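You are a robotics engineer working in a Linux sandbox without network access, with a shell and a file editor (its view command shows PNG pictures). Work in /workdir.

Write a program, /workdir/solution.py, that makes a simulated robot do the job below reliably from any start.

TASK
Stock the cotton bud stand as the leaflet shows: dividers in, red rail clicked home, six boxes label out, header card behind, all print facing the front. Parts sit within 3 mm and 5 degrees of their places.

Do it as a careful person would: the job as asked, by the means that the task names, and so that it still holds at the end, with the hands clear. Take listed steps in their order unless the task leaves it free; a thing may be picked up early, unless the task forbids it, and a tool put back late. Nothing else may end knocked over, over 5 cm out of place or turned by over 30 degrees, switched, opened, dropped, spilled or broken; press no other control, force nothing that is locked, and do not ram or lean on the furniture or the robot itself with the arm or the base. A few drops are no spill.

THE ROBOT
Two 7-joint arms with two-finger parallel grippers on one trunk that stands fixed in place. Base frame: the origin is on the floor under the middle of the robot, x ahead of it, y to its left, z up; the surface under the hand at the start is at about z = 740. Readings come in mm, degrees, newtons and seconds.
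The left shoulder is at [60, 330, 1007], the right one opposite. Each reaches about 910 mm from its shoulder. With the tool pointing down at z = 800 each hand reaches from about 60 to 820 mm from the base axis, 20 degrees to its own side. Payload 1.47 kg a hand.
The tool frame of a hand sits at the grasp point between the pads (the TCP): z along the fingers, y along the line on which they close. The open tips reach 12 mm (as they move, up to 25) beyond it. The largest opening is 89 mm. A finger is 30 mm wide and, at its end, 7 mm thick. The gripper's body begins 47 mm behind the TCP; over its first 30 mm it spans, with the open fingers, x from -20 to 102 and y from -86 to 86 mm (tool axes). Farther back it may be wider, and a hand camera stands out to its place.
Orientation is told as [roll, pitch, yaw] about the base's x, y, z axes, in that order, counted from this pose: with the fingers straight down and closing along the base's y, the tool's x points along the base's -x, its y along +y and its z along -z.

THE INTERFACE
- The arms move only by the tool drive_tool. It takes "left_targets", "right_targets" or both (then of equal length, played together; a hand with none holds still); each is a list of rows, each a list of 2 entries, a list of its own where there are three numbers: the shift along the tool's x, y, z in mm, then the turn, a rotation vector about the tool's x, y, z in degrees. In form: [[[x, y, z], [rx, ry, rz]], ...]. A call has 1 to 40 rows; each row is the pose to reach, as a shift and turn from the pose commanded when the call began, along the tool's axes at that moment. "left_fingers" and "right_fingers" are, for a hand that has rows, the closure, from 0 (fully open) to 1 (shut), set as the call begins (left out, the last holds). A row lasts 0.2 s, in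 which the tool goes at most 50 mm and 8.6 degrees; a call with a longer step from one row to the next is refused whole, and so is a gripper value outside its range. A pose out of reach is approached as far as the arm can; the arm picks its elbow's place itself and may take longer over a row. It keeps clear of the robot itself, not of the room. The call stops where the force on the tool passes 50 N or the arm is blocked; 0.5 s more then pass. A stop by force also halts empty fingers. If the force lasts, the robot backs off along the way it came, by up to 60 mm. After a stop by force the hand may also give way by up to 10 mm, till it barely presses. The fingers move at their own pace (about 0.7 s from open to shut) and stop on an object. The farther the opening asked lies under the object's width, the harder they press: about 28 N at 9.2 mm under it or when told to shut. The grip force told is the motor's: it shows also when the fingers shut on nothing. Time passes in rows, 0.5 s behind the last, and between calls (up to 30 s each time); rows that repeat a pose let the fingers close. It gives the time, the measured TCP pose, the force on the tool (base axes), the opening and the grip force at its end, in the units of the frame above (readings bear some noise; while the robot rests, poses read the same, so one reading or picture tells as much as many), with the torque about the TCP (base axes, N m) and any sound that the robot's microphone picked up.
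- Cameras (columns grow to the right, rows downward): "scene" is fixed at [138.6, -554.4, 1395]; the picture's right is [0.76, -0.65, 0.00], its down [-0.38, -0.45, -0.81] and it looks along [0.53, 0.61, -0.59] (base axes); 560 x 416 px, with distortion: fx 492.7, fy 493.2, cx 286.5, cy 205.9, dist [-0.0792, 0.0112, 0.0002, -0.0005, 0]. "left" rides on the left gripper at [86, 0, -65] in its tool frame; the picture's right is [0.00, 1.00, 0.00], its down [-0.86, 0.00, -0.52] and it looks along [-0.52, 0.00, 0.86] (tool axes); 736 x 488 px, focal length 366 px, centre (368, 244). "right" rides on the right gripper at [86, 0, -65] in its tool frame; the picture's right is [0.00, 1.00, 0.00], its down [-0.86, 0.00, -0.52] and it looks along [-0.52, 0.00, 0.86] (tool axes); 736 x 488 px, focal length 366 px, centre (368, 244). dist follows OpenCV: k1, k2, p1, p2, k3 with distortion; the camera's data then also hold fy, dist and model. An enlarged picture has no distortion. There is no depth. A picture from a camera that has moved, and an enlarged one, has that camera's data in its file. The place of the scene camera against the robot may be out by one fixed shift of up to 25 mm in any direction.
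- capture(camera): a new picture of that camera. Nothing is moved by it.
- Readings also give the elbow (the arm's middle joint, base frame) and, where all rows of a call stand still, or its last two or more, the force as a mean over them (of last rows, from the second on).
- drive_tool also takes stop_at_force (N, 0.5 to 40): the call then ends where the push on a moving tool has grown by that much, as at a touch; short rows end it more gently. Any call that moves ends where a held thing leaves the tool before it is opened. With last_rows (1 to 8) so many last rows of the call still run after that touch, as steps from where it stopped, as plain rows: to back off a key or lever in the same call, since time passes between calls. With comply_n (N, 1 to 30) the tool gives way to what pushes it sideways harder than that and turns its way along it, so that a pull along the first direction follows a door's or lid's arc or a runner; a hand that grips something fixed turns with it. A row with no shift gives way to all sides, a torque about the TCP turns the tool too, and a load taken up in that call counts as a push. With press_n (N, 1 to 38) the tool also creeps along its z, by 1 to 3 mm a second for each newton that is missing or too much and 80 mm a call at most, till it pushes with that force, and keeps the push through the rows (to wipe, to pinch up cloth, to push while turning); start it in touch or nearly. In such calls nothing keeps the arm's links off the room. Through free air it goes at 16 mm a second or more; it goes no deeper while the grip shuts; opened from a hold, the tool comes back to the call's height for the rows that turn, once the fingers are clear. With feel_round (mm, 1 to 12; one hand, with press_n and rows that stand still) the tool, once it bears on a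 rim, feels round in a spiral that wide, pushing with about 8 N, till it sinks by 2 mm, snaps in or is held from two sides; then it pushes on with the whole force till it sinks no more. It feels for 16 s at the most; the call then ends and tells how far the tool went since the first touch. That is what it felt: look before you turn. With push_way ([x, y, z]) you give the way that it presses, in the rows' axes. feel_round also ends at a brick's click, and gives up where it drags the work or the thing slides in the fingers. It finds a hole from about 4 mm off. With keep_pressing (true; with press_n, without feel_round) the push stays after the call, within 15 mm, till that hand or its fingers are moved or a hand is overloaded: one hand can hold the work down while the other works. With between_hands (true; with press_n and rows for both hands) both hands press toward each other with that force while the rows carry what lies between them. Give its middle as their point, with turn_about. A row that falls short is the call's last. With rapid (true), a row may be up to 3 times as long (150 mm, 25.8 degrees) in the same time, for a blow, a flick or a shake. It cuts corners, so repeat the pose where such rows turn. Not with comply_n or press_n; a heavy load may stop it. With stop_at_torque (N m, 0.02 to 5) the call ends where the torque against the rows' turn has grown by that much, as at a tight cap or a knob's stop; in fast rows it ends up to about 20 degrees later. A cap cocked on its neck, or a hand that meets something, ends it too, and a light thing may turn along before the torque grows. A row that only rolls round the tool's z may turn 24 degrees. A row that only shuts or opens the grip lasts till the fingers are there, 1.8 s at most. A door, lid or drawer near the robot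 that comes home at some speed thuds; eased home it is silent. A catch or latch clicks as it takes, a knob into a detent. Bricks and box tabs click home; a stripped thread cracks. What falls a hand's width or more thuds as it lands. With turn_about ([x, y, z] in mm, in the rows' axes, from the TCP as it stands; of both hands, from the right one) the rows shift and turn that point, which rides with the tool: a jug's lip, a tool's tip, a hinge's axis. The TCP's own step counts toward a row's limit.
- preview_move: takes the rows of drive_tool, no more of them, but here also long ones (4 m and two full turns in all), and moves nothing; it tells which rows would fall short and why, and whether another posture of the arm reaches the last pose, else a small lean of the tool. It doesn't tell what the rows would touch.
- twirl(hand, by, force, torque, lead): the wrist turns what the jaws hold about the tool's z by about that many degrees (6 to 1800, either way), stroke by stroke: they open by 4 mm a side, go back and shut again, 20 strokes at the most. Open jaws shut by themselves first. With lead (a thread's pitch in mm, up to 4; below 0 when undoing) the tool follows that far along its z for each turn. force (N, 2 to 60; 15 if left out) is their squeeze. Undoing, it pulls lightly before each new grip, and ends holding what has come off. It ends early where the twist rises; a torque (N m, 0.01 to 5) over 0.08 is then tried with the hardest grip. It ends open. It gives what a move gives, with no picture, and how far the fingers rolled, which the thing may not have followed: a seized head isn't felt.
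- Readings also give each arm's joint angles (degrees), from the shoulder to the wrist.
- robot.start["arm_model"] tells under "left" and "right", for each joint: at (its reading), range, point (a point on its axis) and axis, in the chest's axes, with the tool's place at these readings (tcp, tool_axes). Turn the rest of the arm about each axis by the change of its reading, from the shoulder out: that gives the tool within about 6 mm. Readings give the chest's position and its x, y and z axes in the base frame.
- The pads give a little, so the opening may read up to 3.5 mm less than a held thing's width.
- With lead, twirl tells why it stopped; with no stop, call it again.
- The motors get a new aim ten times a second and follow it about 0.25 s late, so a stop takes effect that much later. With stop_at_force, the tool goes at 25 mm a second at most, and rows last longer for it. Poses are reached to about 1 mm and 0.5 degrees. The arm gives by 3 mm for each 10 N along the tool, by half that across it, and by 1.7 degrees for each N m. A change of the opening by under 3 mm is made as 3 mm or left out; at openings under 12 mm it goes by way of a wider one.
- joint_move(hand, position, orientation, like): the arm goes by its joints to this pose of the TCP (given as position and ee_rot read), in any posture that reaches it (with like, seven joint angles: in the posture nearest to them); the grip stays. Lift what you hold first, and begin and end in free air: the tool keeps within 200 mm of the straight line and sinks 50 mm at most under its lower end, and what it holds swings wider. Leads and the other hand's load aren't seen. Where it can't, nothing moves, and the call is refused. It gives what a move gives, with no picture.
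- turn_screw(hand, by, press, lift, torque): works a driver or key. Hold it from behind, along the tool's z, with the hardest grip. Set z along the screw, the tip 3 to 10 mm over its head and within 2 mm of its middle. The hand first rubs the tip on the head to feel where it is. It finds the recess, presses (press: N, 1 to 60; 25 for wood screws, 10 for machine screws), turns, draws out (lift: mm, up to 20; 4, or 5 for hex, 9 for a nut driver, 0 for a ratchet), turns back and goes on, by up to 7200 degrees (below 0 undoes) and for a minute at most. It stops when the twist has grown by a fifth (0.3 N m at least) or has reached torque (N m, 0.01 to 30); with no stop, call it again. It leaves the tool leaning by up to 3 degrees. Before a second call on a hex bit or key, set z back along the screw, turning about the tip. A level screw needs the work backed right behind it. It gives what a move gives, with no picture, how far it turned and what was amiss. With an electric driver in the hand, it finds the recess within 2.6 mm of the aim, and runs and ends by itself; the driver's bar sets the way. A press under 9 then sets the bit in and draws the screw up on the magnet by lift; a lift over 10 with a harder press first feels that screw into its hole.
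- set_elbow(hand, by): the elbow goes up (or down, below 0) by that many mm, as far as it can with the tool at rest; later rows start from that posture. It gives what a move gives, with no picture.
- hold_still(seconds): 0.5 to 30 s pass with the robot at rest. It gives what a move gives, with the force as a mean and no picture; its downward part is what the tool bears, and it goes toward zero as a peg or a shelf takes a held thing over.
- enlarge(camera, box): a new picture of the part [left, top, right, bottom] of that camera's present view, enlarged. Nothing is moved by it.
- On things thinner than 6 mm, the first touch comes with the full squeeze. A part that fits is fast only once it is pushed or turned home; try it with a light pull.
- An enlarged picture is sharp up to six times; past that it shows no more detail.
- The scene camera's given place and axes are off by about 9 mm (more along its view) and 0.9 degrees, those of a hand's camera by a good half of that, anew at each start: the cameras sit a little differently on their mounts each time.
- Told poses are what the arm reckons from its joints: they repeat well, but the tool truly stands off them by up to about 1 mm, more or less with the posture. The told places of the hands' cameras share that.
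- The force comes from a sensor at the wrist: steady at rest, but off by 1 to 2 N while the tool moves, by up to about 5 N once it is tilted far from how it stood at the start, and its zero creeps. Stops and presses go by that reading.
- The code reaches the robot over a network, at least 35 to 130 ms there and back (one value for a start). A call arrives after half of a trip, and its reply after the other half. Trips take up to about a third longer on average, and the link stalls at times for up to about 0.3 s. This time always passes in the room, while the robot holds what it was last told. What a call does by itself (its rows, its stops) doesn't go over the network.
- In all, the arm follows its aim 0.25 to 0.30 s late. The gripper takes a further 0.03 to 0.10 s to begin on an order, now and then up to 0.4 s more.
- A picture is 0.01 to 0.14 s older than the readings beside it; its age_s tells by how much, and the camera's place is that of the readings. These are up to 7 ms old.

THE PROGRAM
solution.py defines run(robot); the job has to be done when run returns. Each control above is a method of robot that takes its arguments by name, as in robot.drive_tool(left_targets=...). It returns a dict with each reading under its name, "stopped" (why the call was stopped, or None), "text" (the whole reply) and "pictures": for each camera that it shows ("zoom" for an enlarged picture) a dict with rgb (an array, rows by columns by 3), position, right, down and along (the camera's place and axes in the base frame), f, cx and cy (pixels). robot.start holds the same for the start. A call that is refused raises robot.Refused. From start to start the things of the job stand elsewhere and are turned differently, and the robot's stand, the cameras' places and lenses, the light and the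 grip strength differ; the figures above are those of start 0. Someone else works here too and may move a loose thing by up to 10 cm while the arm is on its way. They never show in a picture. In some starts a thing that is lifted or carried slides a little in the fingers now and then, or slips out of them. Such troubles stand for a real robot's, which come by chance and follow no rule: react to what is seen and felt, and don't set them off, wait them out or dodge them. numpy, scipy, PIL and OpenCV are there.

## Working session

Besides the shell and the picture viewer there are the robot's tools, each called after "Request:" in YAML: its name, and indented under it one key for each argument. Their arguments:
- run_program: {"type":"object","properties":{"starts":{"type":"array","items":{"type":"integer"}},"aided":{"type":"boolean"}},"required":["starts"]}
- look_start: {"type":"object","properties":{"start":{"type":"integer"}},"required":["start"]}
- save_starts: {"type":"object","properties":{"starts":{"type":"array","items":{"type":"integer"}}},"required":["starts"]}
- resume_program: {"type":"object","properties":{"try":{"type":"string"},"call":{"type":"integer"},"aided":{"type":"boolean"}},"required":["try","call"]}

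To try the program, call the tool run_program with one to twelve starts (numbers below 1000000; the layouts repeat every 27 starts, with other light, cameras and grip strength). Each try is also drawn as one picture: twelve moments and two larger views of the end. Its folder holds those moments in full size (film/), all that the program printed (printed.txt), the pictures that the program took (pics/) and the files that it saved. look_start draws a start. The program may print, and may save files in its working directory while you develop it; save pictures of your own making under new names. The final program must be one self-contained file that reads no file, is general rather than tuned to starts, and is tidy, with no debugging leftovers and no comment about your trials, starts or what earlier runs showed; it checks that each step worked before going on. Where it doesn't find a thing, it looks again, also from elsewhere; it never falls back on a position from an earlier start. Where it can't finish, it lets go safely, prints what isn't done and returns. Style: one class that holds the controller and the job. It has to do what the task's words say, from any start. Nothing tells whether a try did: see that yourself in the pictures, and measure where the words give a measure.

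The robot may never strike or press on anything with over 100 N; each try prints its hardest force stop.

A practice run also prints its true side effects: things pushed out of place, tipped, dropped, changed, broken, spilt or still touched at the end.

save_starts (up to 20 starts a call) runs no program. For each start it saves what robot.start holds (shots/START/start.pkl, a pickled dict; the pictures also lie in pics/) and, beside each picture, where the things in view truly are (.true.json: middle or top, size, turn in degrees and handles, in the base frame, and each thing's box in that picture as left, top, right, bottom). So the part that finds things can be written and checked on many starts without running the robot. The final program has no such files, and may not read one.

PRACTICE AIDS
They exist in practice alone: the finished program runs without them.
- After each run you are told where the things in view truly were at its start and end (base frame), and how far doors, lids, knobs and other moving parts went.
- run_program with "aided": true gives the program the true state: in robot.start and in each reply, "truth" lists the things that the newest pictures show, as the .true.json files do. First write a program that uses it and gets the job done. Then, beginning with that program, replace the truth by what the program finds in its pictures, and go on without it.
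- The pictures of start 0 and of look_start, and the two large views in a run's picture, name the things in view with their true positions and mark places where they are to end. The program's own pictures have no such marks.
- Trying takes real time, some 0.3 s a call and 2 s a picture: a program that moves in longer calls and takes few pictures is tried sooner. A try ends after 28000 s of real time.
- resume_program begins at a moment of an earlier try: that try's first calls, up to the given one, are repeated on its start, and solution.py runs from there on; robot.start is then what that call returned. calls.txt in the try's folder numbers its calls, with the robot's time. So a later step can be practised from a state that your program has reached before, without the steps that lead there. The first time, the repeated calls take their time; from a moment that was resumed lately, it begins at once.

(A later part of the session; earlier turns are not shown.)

```bash
cd /workdir && wc -l src/*.py && cat src/a_shapes.py
```

```text
  302 src/a_shapes.py
  262 src/b_motion.py
  196 src/c_vision.py
   55 src/d_finding.py
  114 src/e_planning.py
  929 total
"""Stocks the cotton bud stand: dividers, price rail, six boxes, header card.

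Things are found by fitting models of their edges to the hand cameras' pictures; the stand serves
to calibrate those cameras. Grasps and paths are planned against a model of everything in view.
While one hand puts a part in, the other one watches it from the side.

Poses are 4 x 4 matrices in mm. A thing's own frame lies in the middle of its underside, with x
along its length, y toward its back and z up.
"""
from functools import lru_cache
from itertools import product
from types import SimpleNamespace as Record

import cv2
import numpy as np
from scipy import ndimage
from scipy.spatial import ConvexHull
from scipy.spatial.transform import Rotation

X, Y, Z = np.eye(3)
HANDS = ('left', 'right')
OTHER = {'left': 'right', 'right': 'left'}
SIDE = {'left': 1, 'right': -1}
TABLE = 740.0
TOOL_DOWN = np.diag([-1.0, 1.0, -1.0])
FULL_OPENING = 88.7
WRIST_REACH = 641.0

# Heights and ledges in the stand's frame.
LOW_FLOOR, HIGH_FLOOR, RIB = 18.0, 66.0, 6.0
DIVIDER_SEAT, RAIL_SEAT, CARD_SEAT = 6.0, 6.0, 46.0
LANE = 115.0
GROOVE_Y, CARD_Y = -70.3, 71.3
LIFT = {'divider': 32, 'rail': 20, 'box': 14, 'card': 32}

# Ways in which the colour falls across an edge, from its inside to its outside.
GREY = np.array([1, 1, 1]) / 3
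DARK = -GREY
YELLOW = np.array([0.4, 0.4, -0.8])
RED = np.array([1.0, -1.0, 0.0])
WOOD = np.array([0.9, 0.0, -0.9])
ANY = np.zeros(3)


def shift(x=0.0, y=0.0, z=0.0):
    pose = np.eye(4)
    pose[:3, 3] = x, y, z
    return pose


def turn(axis, degrees, about=(0.0, 0.0, 0.0)):
    pose = np.eye(4)
    pose[:3, :3] = cv2.Rodrigues(np.radians(degrees) * np.asarray(axis, float))[0]
    pose[:3, 3] = about - pose[:3, :3] @ about
    return pose


def frame(x_axis, y_axis, z_axis, origin):
    return np.vstack([np.column_stack([x_axis, y_axis, z_axis, origin]), [0, 0, 0, 1]])


def inv(pose):
    return np.linalg.inv(pose)


def carry(pose, points):
    return np.asarray(points) @ pose[:3, :3].T + pose[:3, 3]


def unit(vectors):
    return vectors / (np.linalg.norm(vectors, axis=-1, keepdims=True) + 1e-12)


def to_step(pose):
    """A pose as six numbers: its shift and its rotation vector in degrees."""
    return np.r_[pose[:3, 3], Rotation.from_matrix(pose[:3, :3]).as_rotvec(degrees=True)]


def from_step(step):
    return shift(*step[:3]) @ turn(step[3:], 1.0)


def gap(a, b):
    """How far two poses lie apart, in mm and in degrees."""
    step = to_step(inv(a) @ b)
    return np.linalg.norm(step[:3]), np.linalg.norm(step[3:])


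def between(a, b, mm, degrees):
    """Poses on the straight way from a to b, the last one being b."""
    step = to_step(inv(a) @ b)
    count = int(max(np.linalg.norm(step[:3]) / mm, np.linalg.norm(step[3:]) / degrees)) + 1
    return [a @ from_step(step * k / count) for k in range(1, count + 1)]


def levelled(pose):
    """The nearest pose that stands upright on the table."""
    return shift(*pose[:2, 3], TABLE) @ turn(Z, np.degrees(np.arctan2(pose[1, 0], pose[0, 0])))


def block(xs, ys, zs):
    return np.array(list(product(xs, ys, zs)), float)


def faces(corners):
    """The planes that bound the convex solid with these corners, padded to a fixed count."""
    planes = ConvexHull(corners).equations
    _, first = np.unique(planes.round(3) + 0.0, axis=0, return_index=True)
    return np.resize(planes[first], (8, 4))


def skin(corners, spacing):
    """Points spread over the surface of the convex solid with these corners."""
    points = []
    for a, b, c in corners[ConvexHull(corners).simplices]:
        n = int(max(map(np.linalg.norm, (a - b, b - c, c - a))) / spacing * 1.5) + 1
        i, j = np.array([(i, j) for i in range(n + 1) for j in range(n + 1 - i)]).T / n
        points.append(a + np.outer(i, b - a) + np.outer(j, c - a))
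    points = np.vstack(points)
    points = points[np.argsort(-np.linalg.norm(points - corners.mean(0), axis=1))]
    _, first = np.unique(np.round(points / spacing) + 0.0, axis=0, return_index=True)
    return np.vstack([corners, points[first]])


def distance(points, solids):
    """How far each point at least lies from the nearest solid; below zero inside it."""
    planes = solids.transpose(2, 1, 0).reshape(4, -1).astype(np.float32)
    heights = points.reshape(-1, 3).astype(np.float32) @ planes[:3] + planes[3]
    return heights.reshape(len(heights), 8, -1).max(1).min(1).reshape(points.shape[:-1])


def hidden(points, eye, solids):
    """Which points a solid hides from the eye."""
    start = np.einsum('spk,nk->nsp', solids[..., :3], points, optimize=True) + solids[..., 3] + 0.3
    rate = solids[..., :3] @ eye + solids[..., 3] + 0.3 - start
    crossing = -start / np.where(np.abs(rate) < 1e-9, 1e-9, rate)
    enters = np.where(rate < 0, crossing, 0).max(2)
    leaves = np.where(rate < 0, 1, crossing).min(2)
    return (np.maximum(enters, 0) < np.minimum(leaves, 1)).any(1)


def edge(a, b, outward, colour=GREY, sides=(ANY, ANY), ridge=False):
    return Record(a=np.array(a, float), b=np.array(b, float), outward=outward, colour=colour,
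                  sides=sides, ridge=ridge)


def shape(bodies, edges, spacing, **more):
    """A kind of thing: its convex bodies, and points along the edges that a picture shows."""
    owners, points = [], []
    for line in edges:
        count = max(1, round(np.linalg.norm(line.b - line.a) / spacing))
        owners += [line] * count
        points += [line.a + (line.b - line.a) * (k + 0.5) / count for k in range(count)]
    columns = {name: np.array([getattr(line, name) for line in owners])
               for name in ('outward', 'colour', 'sides', 'ridge')}
    return Record(bodies=bodies, solids=np.array([faces(body) for body in bodies]),
                  points=np.array(points), along=unit(np.array([e.b - e.a for e in owners])),
                  **columns, **more)


def plate(outline, thickness, colour, spacing, **more):
    """A shape that has this outline in x and z, given counterclockwise, all through its y."""
    ring = np.array([[x, 0, z] for x, z in outline], float)
    normals = unit(np.cross(Y, np.roll(ring, -1, 0) - ring))
    half, edges = Y * thickness / 2, []
    for a, b, normal, before in zip(ring, np.roll(ring, -1, 0), normals, np.roll(normals, 1, 0)):
        edges.append(edge(a - half, a + half, normal + before, colour, (normal, before)))
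        for s in (1, -1):
            edges.append(edge(a + s * half, b + s * half, normal + s * Y, colour, (normal, s * Y)))
    return shape([np.vstack([ring - half, ring + half])], edges, spacing, thickness=thickness, **more)


def slab(length, thickness, height, colour, spacing, **more):
    outline = [(-length / 2, 0), (length / 2, 0), (length / 2, height), (-length / 2, height)]
    return plate(outline, thickness, colour, spacing, **more)


def stand_shape():
    low, high = LOW_FLOOR, HIGH_FLOOR
    bodies = [block((-174.5, 174.5), (-80.5, 80.5), (0, low)),
              block((-174.5, 174.5), (-1.4, 80.5), (0, high))]
    edges = [edge((-169, -73.9, low), (169, -73.9, low), Y),
             edge((-169, -80.5, low), (169, -80.5, low), -Y),
             edge((-99, 69.1, high), (99, 69.1, high), Y),
             edge((-99, 73.55, high), (99, 73.55, high), -Y),
             edge((-169, 80.5, high), (169, 80.5, high), Y)]
    for s in (1, -1):
        for x, outward in ((55.0 * s, s * X), (60.05 * s, -s * X)):
            edges += [edge((x, -65, low), (x, -22, low), outward),
                      edge((x, -1.4, low + 3), (x, -1.4, high - 3), outward),
                      edge((x, 3, high), (x, 47, high), outward),
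                      edge((x, 53, high), (x, 61, high), outward)]
        edges += [edge((56.5 * s, 62.3, high), (58.5 * s, 62.3, high), -Y),
                  edge((100.5 * s, 70.5, high), (100.5 * s, 72.2, high), -s * X)]
        for front, back, top in ((-80.5, -1.4, low + 14), (-1.4, 80.5, high + 14)):
            bodies.append(block((170.7 * s, 174.5 * s), (front, back), (0, top)))
            for x, outward in ((174.5 * s, s * X), (170.7 * s, -s * X)):
                edges.append(edge((x, front + 1, top), (x, back - 2, top), outward))
    for lane in (-LANE, 0, LANE):
        edges.append(edge((lane - 53, -66.65, low), (lane + 53, -66.65, low), -Y))
        for y, top in ((-18.75, low + RIB), (-0.15, high + RIB), (49.9, high + RIB)):
            for s in (1, -1):
                edges.append(edge((lane - 45, y + 1.3 * s, top), (lane + 45, y + 1.3 * s, top), s * Y))
    for y, top in ((-18.75, low + RIB), (-0.15, high + RIB), (49.9, high + RIB)):
        bodies.append(block((-170, 170), (y - 1.2, y + 1.2), (0, top)))
    return shape(bodies, edges, 6)


def box_shape():
    """A box is known by its lid: the bright rim, the two tabs and the sticker on the right half."""
    top, edges = 76.0, []
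    for s in (1, -1):
        edges += [edge((-50, 21 * s, top), (50, 21 * s, top), s * Y, ridge=True),
                  edge((45 * s, -6, top), (45 * s, 6, top), -s * X)]
        for t in (1, -1):
            edges += [edge((53 * s, 9 * t, top), (53 * s, 19 * t, top), s * X, ridge=True),
                      edge((46 * s, 7 * t, top), (51 * s, 7 * t, top), t * Y)]
    angles = np.linspace(0, 2 * np.pi, 41)
    oval = np.column_stack([20 + 20.05 * np.cos(angles), 13.05 * np.sin(angles), 0 * angles + top])
    edges += [edge(a, b, unit(np.cross(b - a, Z)), YELLOW) for a, b in zip(oval, oval[1:])]
    return shape([block((-53.5, 53.5), (-21.5, 21.5), (0, top))], edges, 3, thickness=43.0)


def leaflet_shape():
    corners = np.array([(-210, -96.5, 0), (210, -96.5, 0), (210, 38, 265), (-210, 38, 265)], float)
    edges = [edge(a, b, unit(a + b - 2 * corners.mean(0)))
             for a, b in zip(corners, np.roll(corners, -1, 0))]
    return shape([np.vstack([corners, corners[:2] * (1, -1, 1)])], edges, 12)


SHAPES = {
    'stand': stand_shape(),
    'box': box_shape(),
    'leaflet': leaflet_shape(),
    'divider': plate([(-63.5, 0), (63.5, 0), (63.5, 105), (10, 105), (-63.5, 50)], 4, ANY, 4),
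    'rail': slab(338, 6, 32, RED, 6),
    'card': slab(200, 4, 190, DARK, 7),
    'divider rest': slab(150, 50, 30, WOOD, 6),
    'rail rest': slab(360, 40, 14, WOOD, 10),
    'card rest': slab(220, 75, 30, WOOD, 8),
}


def fingertip(opening):
    """How far the tips reach beyond the TCP."""
    return np.sqrt(55.0 ** 2 - (opening / 2 - 8.5) ** 2) - 30


@lru_cache(None)
def gripper(opening):
    """The hand's solids and the points of its skin in the tool frame, fingers first."""
    pad, tip = opening / 2, fingertip(opening)
    swing = np.arcsin((pad - 8.5) / 55) + np.radians(26.5)
    knuckle = 35 + 56 * np.sin(swing), 56 * np.cos(swing) - 91
    fingers = []
    for half, profile in (
            (15, [(pad, tip), (pad + 7, tip), (pad + 7, tip - 10), (pad, tip - 10)]),
            (15, [(pad, tip - 10), (pad + 14, tip - 10), (pad + 14, tip - 42), (pad, tip - 42)]),
            (15, [(pad, tip - 42), (pad + 14, tip - 42), (pad + 33, tip - 57), (pad + 33, tip - 66),
                  (pad, tip - 66)]),
            (7, [(pad + 33, tip - 57), knuckle, (50, -95), (pad, tip - 66)])):
        for s in (1, -1):
            fingers.append(np.array([(x, y * s, z) for x in (-half, half) for y, z in profile]))
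    body = [np.vstack([block((-22, 22), (-52, 52), [-47]), block((-38, 38), (-52, 52), (-95, -160))]),
            np.vstack([block((70, 110), (-15, 15), (-58, -102)), block([35], (-15, 15), (-112, -138))]),
            block((-58, -35), (-25, 25), (-82, -122)),
            block((-42, 42), (-42, 42), (-160, -280))]
    return Record(solids=np.array([faces(part) for part in fingers + body]),
                  skin=np.vstack([skin(part, 8) for part in fingers] + [skin(part, 16) for part in body]))


@lru_cache(None)
def part_skin(kind):
    return skin(SHAPES[kind].bodies[0], 10)


@lru_cache(None)
def grasps(kind):
    """Ways to pinch a part by its faces: the tool's pose in the part's frame, and a cost."""
    model = SHAPES[kind]
    middle = part_skin(kind).mean(0) * (1, 0, 1)
    size = np.ptp(model.bodies[0], axis=0).max()
    pad = block(np.arange(-13.5, 14, 3), [0], np.arange(-37.5, -2, 2))
    found = []
    for tilt in (0, 8, 15, 22, 30, 40, 50, 60, 65, 70, 75, 80, 90):
        for s in (1, -1)[:1 + (tilt > 0)]:
            axes = turn(Y, -s * tilt) @ frame(*TOOL_DOWN, middle * 0)
            for across in np.arange(-12, 13) * size / 24:
                ray = middle + across * axes[:3, 0] + np.outer(np.arange(-220, 220, 0.5), axes[:3, 2])
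                inside = ray[distance(ray, model.solids) <= 0]
                for entry, depth in product(inside[:1], (10, 12, 15, 20, 26)):
                    tips = shift(*entry) @ axes @ shift(z=depth)
                    touched = carry(tips, pad)
                    touched = touched[distance(touched, model.solids) <= 0]
                    if len(touched) < 22:
                        continue
                    lever = abs(touched[:, 0].mean() - middle[0]) / np.sqrt(touched.var(0).sum())
                    cost = tilt / 20 + lever / 4 + 45 / len(touched)
                    for spin in (0, 180):
                        tool = tips @ shift(z=-fingertip(model.thickness)) @ turn(Z, spin)
                        found.append(Record(tool=tool, depth=depth, cost=cost))
    return found
```

```bash
cd /workdir && cat src/b_motion.py
```

```text
class Stocker:
    """Drives both arms, keeps a model of the table, and does the job."""

    def __init__(self, robot):
        self.robot = robot
        self.state = robot.start
        chest = frame(*np.array(self.state['chest axes']), self.state['chest position'])
        self.arms, self.mount = {}, {}
        for hand in HANDS:
            model, picture = self.state['arm_model'][hand], self.state['pictures'][hand]
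            self.arms[hand] = Record(
                at=np.radians(model['at']), limits=np.radians(model['range']) + np.radians([7, -7]),
                points=carry(chest, model['point']), axes=unit(model['axis'] @ chest[:3, :3].T),
                tool=chest @ frame(*np.array(model['tool_axes']), model['tcp']))
            camera = frame(picture['right'], picture['down'], picture['along'], picture['position'])
            self.mount[hand] = inv(self.tool(hand)) @ from_step(to_step(camera))
        self.white = {}
        self.things = {}
        self.fences = [block((280, 1200), (-1200, 1200), (TABLE, TABLE + 210)),
                       block((800, 1200), (-1200, 1200), (TABLE, TABLE + 280))]
        self.held = None

    # ---- The robot ----

    def tool(self, hand):
        turned = Rotation.from_euler('xyz', self.state[hand + '_ee_rot'], degrees=True).as_matrix()
        return frame(*(turned @ TOOL_DOWN).T, self.state[hand + '_position'])

    def joints(self, hand):
        return np.radians(self.state[hand + '_joint angles'])

    def opening(self, hand):
        return int(np.clip(round(self.state[hand + '_grip_width']), 0, 88))

    def force(self, hand):
        return np.array(self.state[hand + '_wrist_force'])

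    def call(self, control, **arguments):
        """Uses a control that gives readings, and notices when the held part is gone."""
        try:
            self.state = getattr(self.robot, control)(**arguments)
        except self.robot.Refused as refusal:
            raise RuntimeError(f'{control} was refused: {refusal}') from None
        if self.held:
            name, width = self.held.name, self.state[self.held.hand + '_grip_width']
            if ('left the tool' in (self.state['stopped'] or '')
                    or width < SHAPES[self.things[name].kind].thickness * 0.6):
                self.held = None
                self.things[name].lost = True
                raise RuntimeError(f'the {name} slipped out of the fingers')
            self.things[name].pose = self.tool(self.held.hand) @ self.held.grip

    def settle(self, seconds=0.5):
        self.call('hold_still', seconds=seconds)

    def drive(self, hand, goal, pace=25.0, touch=None, opening=None, **more):
        """Goes straight to a pose, at pace mm a row; tells whether it got there unstopped."""
        if touch:
            more['stop_at_force'] = touch
        if opening is not None:
            more[hand + '_fingers'] = float(np.clip(1 - opening / FULL_OPENING, 0, 1))
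        way = between(self.tool(hand), goal, pace, min(pace / 2, 7.0))
        for first in range(0, len(way), 40):
            here = inv(self.tool(hand))
            rows = [to_step(here @ pose).reshape(2, 3).tolist() for pose in way[first:first + 40]]
            self.call('drive_tool', **{hand + '_targets': rows}, **more)
            if self.state['stopped']:
                return False
        return True

    def move(self, hand, goal, pace=25.0, touch=None, opening=None):
        """Goes straight to a pose through free air."""
        arrived = self.drive(hand, goal, pace, touch, opening)
        mm, degrees = gap(self.tool(hand), goal)
        if not arrived or mm > 5 or degrees > 2.5:
            raise RuntimeError(f'the {hand} hand did not get through: {self.state["stopped"]}')

    def fingers(self, hand, opening):
        self.call('drive_tool', **{hand + '_targets': [[[0, 0, 0], [0, 0, 0]]] * 3,
                                   hand + '_fingers': float(np.clip(1 - opening / FULL_OPENING, 0, 1))})

    # ---- Kinematics ----

    def forward(self, hand, joints):
        """The tool's pose, and a point on and the direction of each joint's axis."""
        arm, pose, points, axes = self.arms[hand], np.eye(4), [], []
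        for point, axis, angle in zip(arm.points, arm.axes, np.degrees(joints - arm.at)):
            points.append(carry(pose, point))
            axes.append(pose[:3, :3] @ axis)
            pose = pose @ turn(axis, angle, point)
        return pose @ arm.tool, np.array(points), np.array(axes)

    def solve(self, hand, goal, joints, ease=0):
        """Joint angles for a pose, or None; the first ease steps also raise the elbow."""
        for step in range(ease + 20):
            tool, points, axes = self.forward(hand, joints)
            twist = cv2.Rodrigues(goal[:3, :3] @ tool[:3, :3].T)[0].ravel()
            error = np.r_[(goal[:3, 3] - tool[:3, 3]) / 300, twist]
            if step >= ease and np.linalg.norm(error) < 5e-4:
                return joints
            jacobian = np.vstack([np.cross(axes, tool[:3, 3] - points).T / 300, axes.T])
            pull = -joints * Z[[0, 0, 2, 0, 0, 0, 0]] * (step < ease)
            change = pull + jacobian.T @ np.linalg.solve(
                jacobian @ jacobian.T + 2e-4 * np.eye(6), error - jacobian @ pull)
            change *= min(1, 0.5 / (np.abs(change).max() + 1e-9))
            joints = np.clip(joints + change, *self.arms[hand].limits.T)
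        return None

    def postures(self, hand, goal):
        """Joint angles that reach a pose, the most natural ones first."""
        arm = self.arms[hand]
        wrist = carry(goal, (0, 0, -247)) - arm.points[0]
        for forearm in np.radians([0, 80, -80, 150, -150]):
            seed = np.array([np.arctan2(wrist[1], wrist[0]) * arm.axes[0, 2], 0.2, 0, 1.6, forearm,
                             1.0 if abs(forearm) < 2 else -0.5, 0])
            spin = inv(self.forward(hand, seed)[0]) @ goal
            seed[6] = np.arctan2(spin[0, 1] - spin[1, 0], spin[0, 0] + spin[1, 1])
            joints = self.solve(hand, goal, seed, ease=10)
            if joints is not None and abs(joints[2]) < 1.2:
                yield joints

    def stretch(self, hand, tools):
        """The least distance from shoulder to wrist that these poses ask for."""
        tools = np.asarray(tools)
        flange = tools[..., :3, 3] - 247 * tools[..., :3, 2] - self.arms[hand].points[0]
        along = (flange * tools[..., :3, 2]).sum(-1)
        return np.hypot(along, np.sqrt(np.abs((flange ** 2).sum(-1) - along ** 2)) - 76)

    # ---- Room to move ----

    def solids(self, names):
        return [SHAPES[self.things[name].kind].solids @ inv(self.things[name].pose) for name in names]

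    def obstacles(self, hand, *but, arm=True):
        """All that a hand must keep clear of, but for the named things and what it holds."""
        but += (self.held.name,) if self.held and self.held.hand == hand else ()
        other = OTHER[hand]
        joints = self.forward(other, self.joints(other))[1]
        along = unit(joints[4] - joints[3])
        across = unit(np.cross(along, X + Y / 3 + Z / 7))
        forearm = carry(frame(along, across, np.cross(along, across), joints[3]),
                        block((-55, 405), (-55, 55), (-55, 55)))
        fixed = [block((290, 1500), (-1500, 1500), (0, TABLE))] + self.fences + [forearm] * arm
        return np.vstack(self.solids(name for name in self.things if name not in but)
                         + [gripper(self.opening(other)).solids @ inv(self.tool(other))] * arm
                         + [[faces(corners) for corners in fixed]])

    @staticmethod
    def clearance(points, tools, solids):
        """The least distance from the solids of points that ride with the tool through these poses."""
        placed = np.array([carry(tool, points) for tool in tools]).reshape(-1, 3)
        low, high = placed.min(0), placed.max(0)
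        normals = solids[..., :3]
        apart = (normals @ (low + high) - np.abs(normals) @ (high - low)) / 2 + solids[..., 3]
        near = solids[apart.max(1) < 50]
        return min(distance(placed, near).min(), 50) if len(near) else 50

    def arm_clear(self, hand, joints, solids):
        points = self.forward(hand, joints)[1]
        return distance(np.linspace(points[3], points[4], 8), solids).min() > 62

    def follow(self, hand, joints, tools, solids):
        """The joint angles at the end of straight moves through these poses, or None."""
        for a, b in zip(tools, tools[1:]):
            for pose in between(a, b, 70, 12):
                joints = self.solve(hand, pose, joints)
                if joints is None or not self.arm_clear(hand, joints, solids):
                    return None
        return joints

    def posture_for(self, hand, tools, solids):
        """Joint angles at the first pose from which the arm gets through the others, or None."""
        for joints in self.postures(hand, tools[0]):
            if self.arm_clear(hand, joints, solids) and self.follow(hand, joints, tools, solids) is not None:
                return joints
        return None

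    def outline(self, hand, opening=None):
        """The skin of a hand and of what it holds, in the tool frame."""
        points = gripper(self.opening(hand) if opening is None else opening).skin
        if self.held and self.held.hand == hand:
            return np.vstack([points, carry(self.held.grip, part_skin(self.things[self.held.name].kind))])
        return points

    def routes(self, hand, goal, posture):
        """Ways to a pose: straight out into free air, across by the joints, and straight in."""
        points, solids = self.outline(hand), self.obstacles(hand)
        ends = (self.tool(hand), self.joints(hand)), (goal, posture)

        @lru_cache(None)
        def gate(end, up, back):
            pose, joints = ends[end]
            toward = unit((self.arms[hand].points[0] - pose[:3, 3]) * (1, 1, 0))
            via = shift(*(up * Z + back * toward)) @ pose
            if up + back and self.stretch(hand, via) > WRIST_REACH:
                return None
            if self.clearance(points, [via], solids) < 24:
                return None
            least = min(self.clearance(points, [pose], solids) - 1.5, 8)
            if self.clearance(points, between(pose, via, 10, 5), solids) < least:
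                return None
            joints = self.follow(hand, joints, [pose, via], solids)
            return None if joints is None else (via, joints)

        offsets = list(product((0, 30, 60, 100, 150, 210), (0, 30, 70, 140, 220)))
        for out, into in sorted(product(offsets, offsets), key=lambda pair: np.sum(np.square(pair))):
            if gate(0, *out) and gate(1, *into):
                (start, first), (end, last) = gate(0, *out), gate(1, *into)
                steps = np.linspace(first, last, int(np.abs(last - first).max() / 0.06) + 2)
                for joints in steps[np.argsort(np.arange(len(steps)) % 6, kind='stable')]:
                    tool = self.forward(hand, joints)[0]
                    if self.clearance(points, [tool], solids) < 20 or not self.arm_clear(hand, joints, solids):
                        break
                else:
                    yield start, first, end, last

    def travel(self, hand, goal, posture):
        """Takes a hand and its load to a pose, by way of its home where there is no direct route."""
        route = next(self.routes(hand, goal, posture), None)
        if route is None:
            self.pass_along(hand, next(self.routes(hand, *self.home(hand)), None))
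            route = next(self.routes(hand, goal, posture), None)
        self.pass_along(hand, route)
        if gap(route[2], goal)[0] > 1:
            self.move(hand, goal, pace=15)

    def pass_along(self, hand, route):
        if route is None:
            raise RuntimeError(f'the {hand} hand has no free route')
        start, first, end, last = route
        if gap(self.tool(hand), start)[0] > 1:
            self.move(hand, start, pace=15)
        legs = np.linspace(first, last, int(np.abs(last - first)[:6].max() / 1.0) + 2)[1:]
        for pose, joints in zip([self.forward(hand, leg)[0] for leg in legs[:-1]] + [end], legs):
            angles = Rotation.from_matrix(pose[:3, :3] @ TOOL_DOWN).as_euler('xyz', degrees=True)
            self.call('joint_move', hand=hand, position=pose[:3, 3].tolist(),
                      orientation=angles.tolist(), like=np.degrees(joints).tolist())
            if self.state['stopped']:
                raise RuntimeError(f'the {hand} arm was stopped: {self.state["stopped"]}')

    def home(self, hand):
        pose = shift(400, 330 * SIDE[hand], TABLE + 420) @ turn(Z, 180) @ frame(*TOOL_DOWN, 0 * X)
        return pose, next(self.postures(hand, pose))

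    def aim(self, hand, target, eye, spin=0):
        """Brings a hand's camera near to eye, looking at target, its wrist spun by about so much."""
        solids, points, options = self.obstacles(hand), self.outline(hand), []
        toward = unit((self.arms[hand].points[0] - target) * (1, 1, 0))
        for nearer, higher, extra in product((0, 50, 100, 160, 230), (0, 50, 110, 180), (0, 20, -20, 45, -45, 80, -80)):
            place = eye + nearer * toward + higher * Z
            along = unit(target - place)
            right = unit(np.cross(along, Z - toward))
            camera = frame(right, np.cross(along, right), along, place) @ turn(Z, spin + extra)
            options.append((nearer + higher + abs(extra) * 1.5, camera @ turn(X, -5) @ inv(self.mount[hand])))
        for _, pose in sorted(options, key=lambda option: option[0]):
            if self.stretch(hand, pose) < WRIST_REACH - 10 and self.clearance(points, [pose], solids) > 35:
                posture = self.posture_for(hand, [pose], solids)
                if posture is not None:
                    return self.travel(hand, pose, posture)
        raise RuntimeError(f'the {hand} camera has no place to look from')
```

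```bash
cd /workdir && cat src/c_vision.py src/d_finding.py
```

```text
    # ---- Pictures ----

    def picture(self, hand, focus=None):
        """A view from a hand at rest, enlarged around the focus points if there are any."""
        tool = self.tool(hand)
        if focus is None:
            shot = self.robot.capture(camera=hand)['pictures'][hand]
        else:
            lens = self.robot.start['pictures'][hand]
            plain = Record(camera=tool @ self.mount[hand], f=lens['f'], centre=(lens['cx'], lens['cy']))
            pixels, size = self.project(plain, focus)[0], np.array(lens['rgb'].shape[1::-1])
            half = size / 2 * np.clip((np.ptp(pixels, axis=0) / size).max() * 1.1, 0.2, 1)
            middle = np.clip((pixels.min(0) + pixels.max(0)) / 2, half, size - half)
            box = np.r_[middle - half, middle + half].round().astype(int).tolist()
            shot = self.robot.enlarge(camera=hand, box=box)['pictures']['zoom']
        white = self.white.setdefault(hand, np.median(shot['rgb'].reshape(-1, 3), axis=0) + 1)
        other = OTHER[hand]
        hands = [gripper(self.opening(hand)).solids[:9] @ inv(tool),
                 gripper(self.opening(other)).solids @ inv(self.tool(other))]
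        return Record(hand=hand, tool=tool, camera=tool @ self.mount[hand], f=shot['f'],
                      centre=np.array([shot['cx'], shot['cy']]) - 0.5,
                      image=(shot['rgb'] / white).astype(np.float32),
                      hands=np.vstack(hands) - (0, 0, 0, 2.0), maps={})

    def look(self, hand, target, eye, spin=0):
        self.aim(hand, np.asarray(target, float), np.asarray(eye, float), spin)
        self.settle()
        return self.picture(hand)

    @staticmethod
    def project(view, points):
        """The pixels of points, and their depths."""
        seen = (points - view.camera[:3, 3]) @ view.camera[:3, :3]
        depth = np.maximum(seen[..., 2], 1)
        return seen[..., :2] / depth[..., None] * view.f + view.centre, depth

    @staticmethod
    def framed(view, pixels, border=4):
        return ((pixels > border) & (pixels < np.array(view.image.shape[1::-1]) - border - 1)).all(-1)

    def sight(self, thing, view, solids, stride=1):
        """The edge points of a thing that no solid hides, and how each should look in the view."""
        model, eye = SHAPES[thing.kind], view.camera[:3, 3]
        chosen = np.arange(0, len(model.points), stride)
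        rays = carry(inv(thing.pose), eye) - model.points[chosen]
        sides = model.sides[chosen]
        crease = ((sides * rays[:, None]).sum(2) > 0).all(1)
        fall = (sides[:, 0, 2] - sides[:, 1, 2]).round(1)
        outward = np.where(crease[:, None], (sides[:, 1] - sides[:, 0]) * np.sign(fall)[:, None],
                           model.outward[chosen])
        colour = np.where(crease[:, None], GREY, model.colour[chosen])
        points = carry(thing.pose, model.points[chosen])
        pixels, depth = self.project(view, points)
        along = self.project(view, points + 0.1 * model.along[chosen] @ thing.pose[:3, :3].T)[0] - pixels
        across = self.project(view, points + 0.1 * outward @ thing.pose[:3, :3].T)[0] - pixels
        normal = unit(along[:, ::-1] * (-1, 1))
        normal *= np.where((normal * across).sum(1) < 0, -1, 1)[:, None]
        keep = (depth > 20) & ~(crease & (fall == 0))
        keep &= np.linalg.norm(along, axis=1) > 0.015 * view.f / depth
        keep[keep] = ~hidden(points[keep], eye, solids)
        return Record(local=model.points[chosen][keep], points=points[keep], pixels=pixels[keep],
                      normal=normal[keep], colour=colour[keep], ridge=model.ridge[chosen][keep])

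    def match(self, view, seen, reach):
        """Looks for each edge point within reach pixels across its edge: offsets and strengths."""
        steps = np.arange(-reach - 3, reach + 3.1, 0.5)
        across = seen.pixels[:, None] + seen.normal[:, None] * steps[:, None]
        along = seen.normal[:, None, ::-1] * (-1, 1)
        profile = np.mean([cv2.remap(view.image, (across + k * along).astype(np.float32), None,
                                     cv2.INTER_CUBIC, borderMode=cv2.BORDER_REPLICATE)
                           for k in (-1.5, 0, 1.5)], axis=0)
        slope = -2 * ndimage.gaussian_filter1d(profile, 1.4, axis=1, order=1, mode='nearest')
        bend = -5 * ndimage.gaussian_filter1d(profile, 1.8, axis=1, order=2, mode='nearest')
        signed = (np.where(seen.ridge[:, None, None], bend, slope) * seen.colour[:, None]).sum(2)
        response = np.where(seen.colour.any(1)[:, None], signed, np.sqrt((slope ** 2).mean(2)))
        response /= 0.3 + 0.7 * profile.mean((1, 2))[:, None]
        before, here, after = response[:, 4:-6], response[:, 5:-5], response[:, 6:-4]
        steps = steps[5:-5]
        peaks = np.where((here >= before) & (here > after) & (here > 0), here, 0)
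        best = np.argmax(np.sqrt(peaks) * np.exp(-0.5 * (steps / reach) ** 2), axis=1)
        a, b, c, strength = (v[np.arange(len(best)), best] for v in (before, here, after, peaks))
        offset = steps[best] + np.clip(0.25 * (a - c) / np.minimum(a - 2 * b + c, -1e-6), -0.5, 0.5)
        return offset, strength

    def fit(self, things, views, reaches=(5, 3, 2, 2), loose=None, hints=None):
        """Moves things, and a little the cameras, till the things' edges lie on those in the views.

        Each thing comes with its slack: the spread of six small steps about its pivot. Loose is
        the same for each camera. With hints, one for each view of how the things seem moved in it,
        the step common to all cameras is sought too and returned. Each thing's score is then the
        share of its visible edge points that were found.
        """
        loose = [(0.3, 0.06)] * len(views) if loose is None else loose
        spread = np.concatenate([thing.slack for thing in things] + [np.repeat(s, 3) for s in loose]
                                + [np.repeat((8, 1) if hints else (1e-4, 1e-4), 3)])
        steps = np.zeros((len(things) + len(views) + 1, 6))
        origins, cameras = [thing.pose @ shift(*thing.pivot) for thing in things], [v.camera for v in views]
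        views = [Record(**vars(view)) for view in views]
        for view, step, hint in zip(views, steps[len(things):], hints or ()):
            step[:] = to_step(inv(hint @ view.camera) @ view.camera)
            view.camera = inv(hint) @ view.camera
        others = self.solids(name for name, known in self.things.items()
                             if not known.lost and all(name != thing.name for thing in things))
        for reach in reaches:
            solids = np.vstack(others + [SHAPES[t.kind].solids @ inv(t.pose) for t in things])
            pairs = []
            for (i, thing), (j, view) in product(enumerate(things), enumerate(views)):
                seen = self.sight(thing, view, np.vstack([solids, view.hands]))
                inside = self.framed(view, seen.pixels)
                if inside.any():
                    seen = Record(**{key: value[inside] for key, value in vars(seen).items()})
                    offset, strength = self.match(view, seen, reach)
                    pairs.append(Record(i=i, j=j, seen=seen, strength=strength,
                                        goal=seen.pixels + seen.normal * offset[:, None]))
            for _ in range(3):
                normal, right = np.diag(spread ** -2.0), -steps.ravel() / spread ** 2
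                for pair in pairs:
                    thing, view = things[pair.i], views[pair.j]
                    point = carry(inv(view.camera) @ thing.pose, pair.seen.local)
                    flat, n = point[:, :2] / point[:, 2:], pair.seen.normal
                    pair.miss = ((pair.goal - view.centre - flat * view.f) * n).sum(1)
                    pull = np.column_stack([n, -(flat * n).sum(1)]) * view.f / point[:, 2:]
                    own = pull @ view.camera[:3, :3].T @ thing.pose[:3, :3]
                    rows = np.zeros((len(n), len(steps), 6))
                    rows[:, pair.i] = np.c_[own, np.radians(np.cross(pair.seen.local - thing.pivot, own))]
                    rows[:, -1] = rows[:, len(things) + pair.j] = -np.c_[pull, np.radians(np.cross(point, pull))]
                    rows = rows.reshape(len(n), -1)
                    weight = np.clip(pair.strength / 0.08 - 0.2, 0, 1) / (1 + (pair.miss * 4 / reach) ** 2)
                    normal += rows.T @ (rows * weight[:, None])
                    right += rows.T @ (pair.miss * weight)
                steps += np.linalg.solve(normal, right).reshape(-1, 6)
                for thing, origin, step in zip(things, origins, steps):
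                    thing.pose = origin @ from_step(step) @ shift(*-thing.pivot)
                for view, camera, step in zip(views, cameras, steps[len(things):]):
                    view.camera = camera @ from_step(steps[-1]) @ from_step(step)
        for i, thing in enumerate(things):
            found = [(p.strength > 0.02) & (np.abs(p.miss) < 1) for p in pairs if p.i == i]
            thing.count = sum(map(len, found))
            thing.score = sum(map(np.sum, found)) / (thing.count + 5)
        return from_step(steps[-1])

    @staticmethod
    def edge_maps(view, colour, blur):
        """For twelve directions, how near each pixel lies to an edge of that colour and direction."""
        key = tuple(colour), blur
        if key not in view.maps:
            smooth = cv2.GaussianBlur(view.image, (0, 0), 0.8)
            light = 0.3 + 0.7 * cv2.blur(smooth.mean(2), (7, 7))
            channel = smooth @ (colour if np.any(colour) else GREY).astype(np.float32)
            du, dv = (cv2.Sobel(channel, -1, *order) / -8 / light for order in ((1, 0), (0, 1)))
            maps = []
            for angle in np.radians(np.arange(12) * 30):
                c, s = float(np.cos(angle)), float(np.sin(angle))
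                facing = du * c + dv * s
                strength = (facing if np.any(colour) else np.abs(facing)) - np.abs(du * s - dv * c)
                strength = np.clip(strength / 0.05 - 0.1, 0, 1)
                strength = cv2.dilate(strength, np.ones((2 * (blur // 2) + 1,) * 2, np.uint8))
                strength = cv2.GaussianBlur(strength, (0, 0), blur * 0.5)
                maps.append(strength - 0.7 * cv2.blur(strength, (8 * blur + 9,) * 2))
            view.maps[key] = np.array(maps)
        return view.maps[key]

    def scan(self, things, views, plane, places, angles, step, solids=()):
        """Tries things as one group at many places and angles in a plane.

        Gives, for the best angles at the best places, a score and the move that brings them there.
        """
        found, middle = [], places.mean(0)
        offsets = (places - middle) @ plane[:3, :2].T
        for angle in angles:
            move = plane @ shift(*middle) @ turn(Z, angle) @ inv(plane)
            moved = [Record(kind=thing.kind, pose=move @ thing.pose) for thing in things]
            blocking = np.vstack([SHAPES[t.kind].solids @ inv(t.pose) for t in moved] + list(solids))
            total, inside, count = np.zeros(len(places)), np.zeros(len(places)), 0
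            for thing, view in product(moved, views):
                stride = len(SHAPES[thing.kind].points) // 110 + 1
                seen = self.sight(thing, view, np.vstack([blocking, view.hands]), stride)
                range_to = np.linalg.norm(carry(plane, (*middle, 0)) - view.camera[:3, 3])
                blur = min((1, 2, 3, 5, 8), key=lambda b: abs(b - 0.7 * step * view.f / range_to))
                pixels = self.project(view, seen.points + offsets[:, None])[0]
                framed = self.framed(view, pixels)
                u, v = np.moveaxis((pixels * framed[..., None] + 0.5).astype(int), -1, 0)
                way = np.round(np.degrees(np.arctan2(*seen.normal.T[::-1])) / 30).astype(int) % 12
                for colour in np.unique(seen.colour, axis=0):
                    own = (seen.colour == colour).all(1)
                    values = self.edge_maps(view, colour, blur)[way[own], v[:, own], u[:, own]]
                    total += (values * framed[:, own]).sum(1)
                inside += framed.sum(1)
                count += len(way)
            scores = total / np.maximum(inside, 0.5 * count + 1)
            best = np.argmax(scores)
            found.append((scores[best], plane @ shift(*places[best]) @ turn(Z, angle) @ inv(plane)))
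        scores = np.array([score for score, _ in found])
        peaks = scores == ndimage.maximum_filter1d(scores, 5, mode='nearest')
        return sorted((hit for hit, peak in zip(found, peaks) if peak), key=lambda hit: -hit[0])[:3]

    # ---- Finding things ----

    @staticmethod
    def thing(name, kind, pose, rest=None):
        lean = 2.0 if kind in ('divider', 'card', 'rail') else 0.15
        return Record(name=name, kind=kind, pose=pose, rest=rest, lost=False, placed=False, count=0,
                      score=0.0, pivot=np.zeros(3), slack=np.array([10, 10, 0.5, lean, 0.15, 5]))

    def warm(self, view, points, within):
        """Which points lie, in the view, within so many mm of something wooden, red or yellow."""
        if 'warm' not in view.maps:
            red, _, blue = cv2.split(cv2.blur(view.image, (3, 3)))
            cool = (red - blue < 0.11 * (red + blue + 0.2)).astype(np.uint8)
            view.maps['warm'] = cv2.distanceTransform(cool, cv2.DIST_L2, 3)
        pixels, depth = self.project(view, points)
        framed = self.framed(view, pixels)
        u, v = (pixels * framed[:, None]).astype(int).T
        return framed & (view.maps['warm'][v, u] < within * view.f / depth)

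    def search(self, group, views, area, yaws, mark=None, tries=12):
        """Finds copies of a group of things that stands at the origin, in an area of the table.

        A mark (height, mm) narrows the search to where warm colour shows that near the group's axis.
        """
        hits, plane = [], shift(z=TABLE)
        for x, y in product(*(np.arange(low, high, 100) for low, high in area)):
            places = block(np.arange(x, x + 100, 4.0), np.arange(y, y + 100, 4.0), [TABLE + 40])
            aside = [(np.abs(self.project(v, places.mean(0))[0] / v.centre - 1).max(), i) for i, v in enumerate(views)]
            seeing = [views[i] for off, i in sorted(aside)[:2] if off < 1.1]
            if mark and seeing:
                places[:, 2] = TABLE + mark[0]
                places = places[np.any([self.warm(view, places, mark[1]) for view in seeing], axis=0)]
            if seeing and len(places):
                raised = [Record(kind=thing.kind, pose=plane @ thing.pose) for thing in group]
                hits += self.scan(raised, seeing, plane, places[:, :2], yaws, 4)
        found = []
        for _, move in sorted(hits, key=lambda hit: -hit[0])[:tries]:
            copy = [self.thing(thing.name, thing.kind, move @ plane @ thing.pose) for thing in group]
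            self.fit(copy, views, (6, 4, 3, 2, 2))
            found.append(copy)
        return sorted(found, key=lambda copy: -sum(thing.score for thing in copy))

    def calibrate(self, hand, views):
        """Corrects where a camera sits on its hand, from views of the stand; tells if that worked."""
        stand = self.thing('stand', 'stand', levelled(self.things['stand'].pose))
        stand.slack[2] = 0.3
        places = block(np.arange(-28, 29, 2.0), np.arange(-28, 29, 2.0), [0])[:, :2]
        hints = [self.scan([stand], [view], stand.pose, places, np.arange(-4, 4.1), 2)[0][1] for view in views]
        correction = self.fit([stand], views, (7, 5, 3, 2, 2), hints=hints)
        if stand.score < 0.6:
            return False
        self.things['stand'] = stand
        self.mount[hand] = self.mount[hand] @ correction
        return True
```

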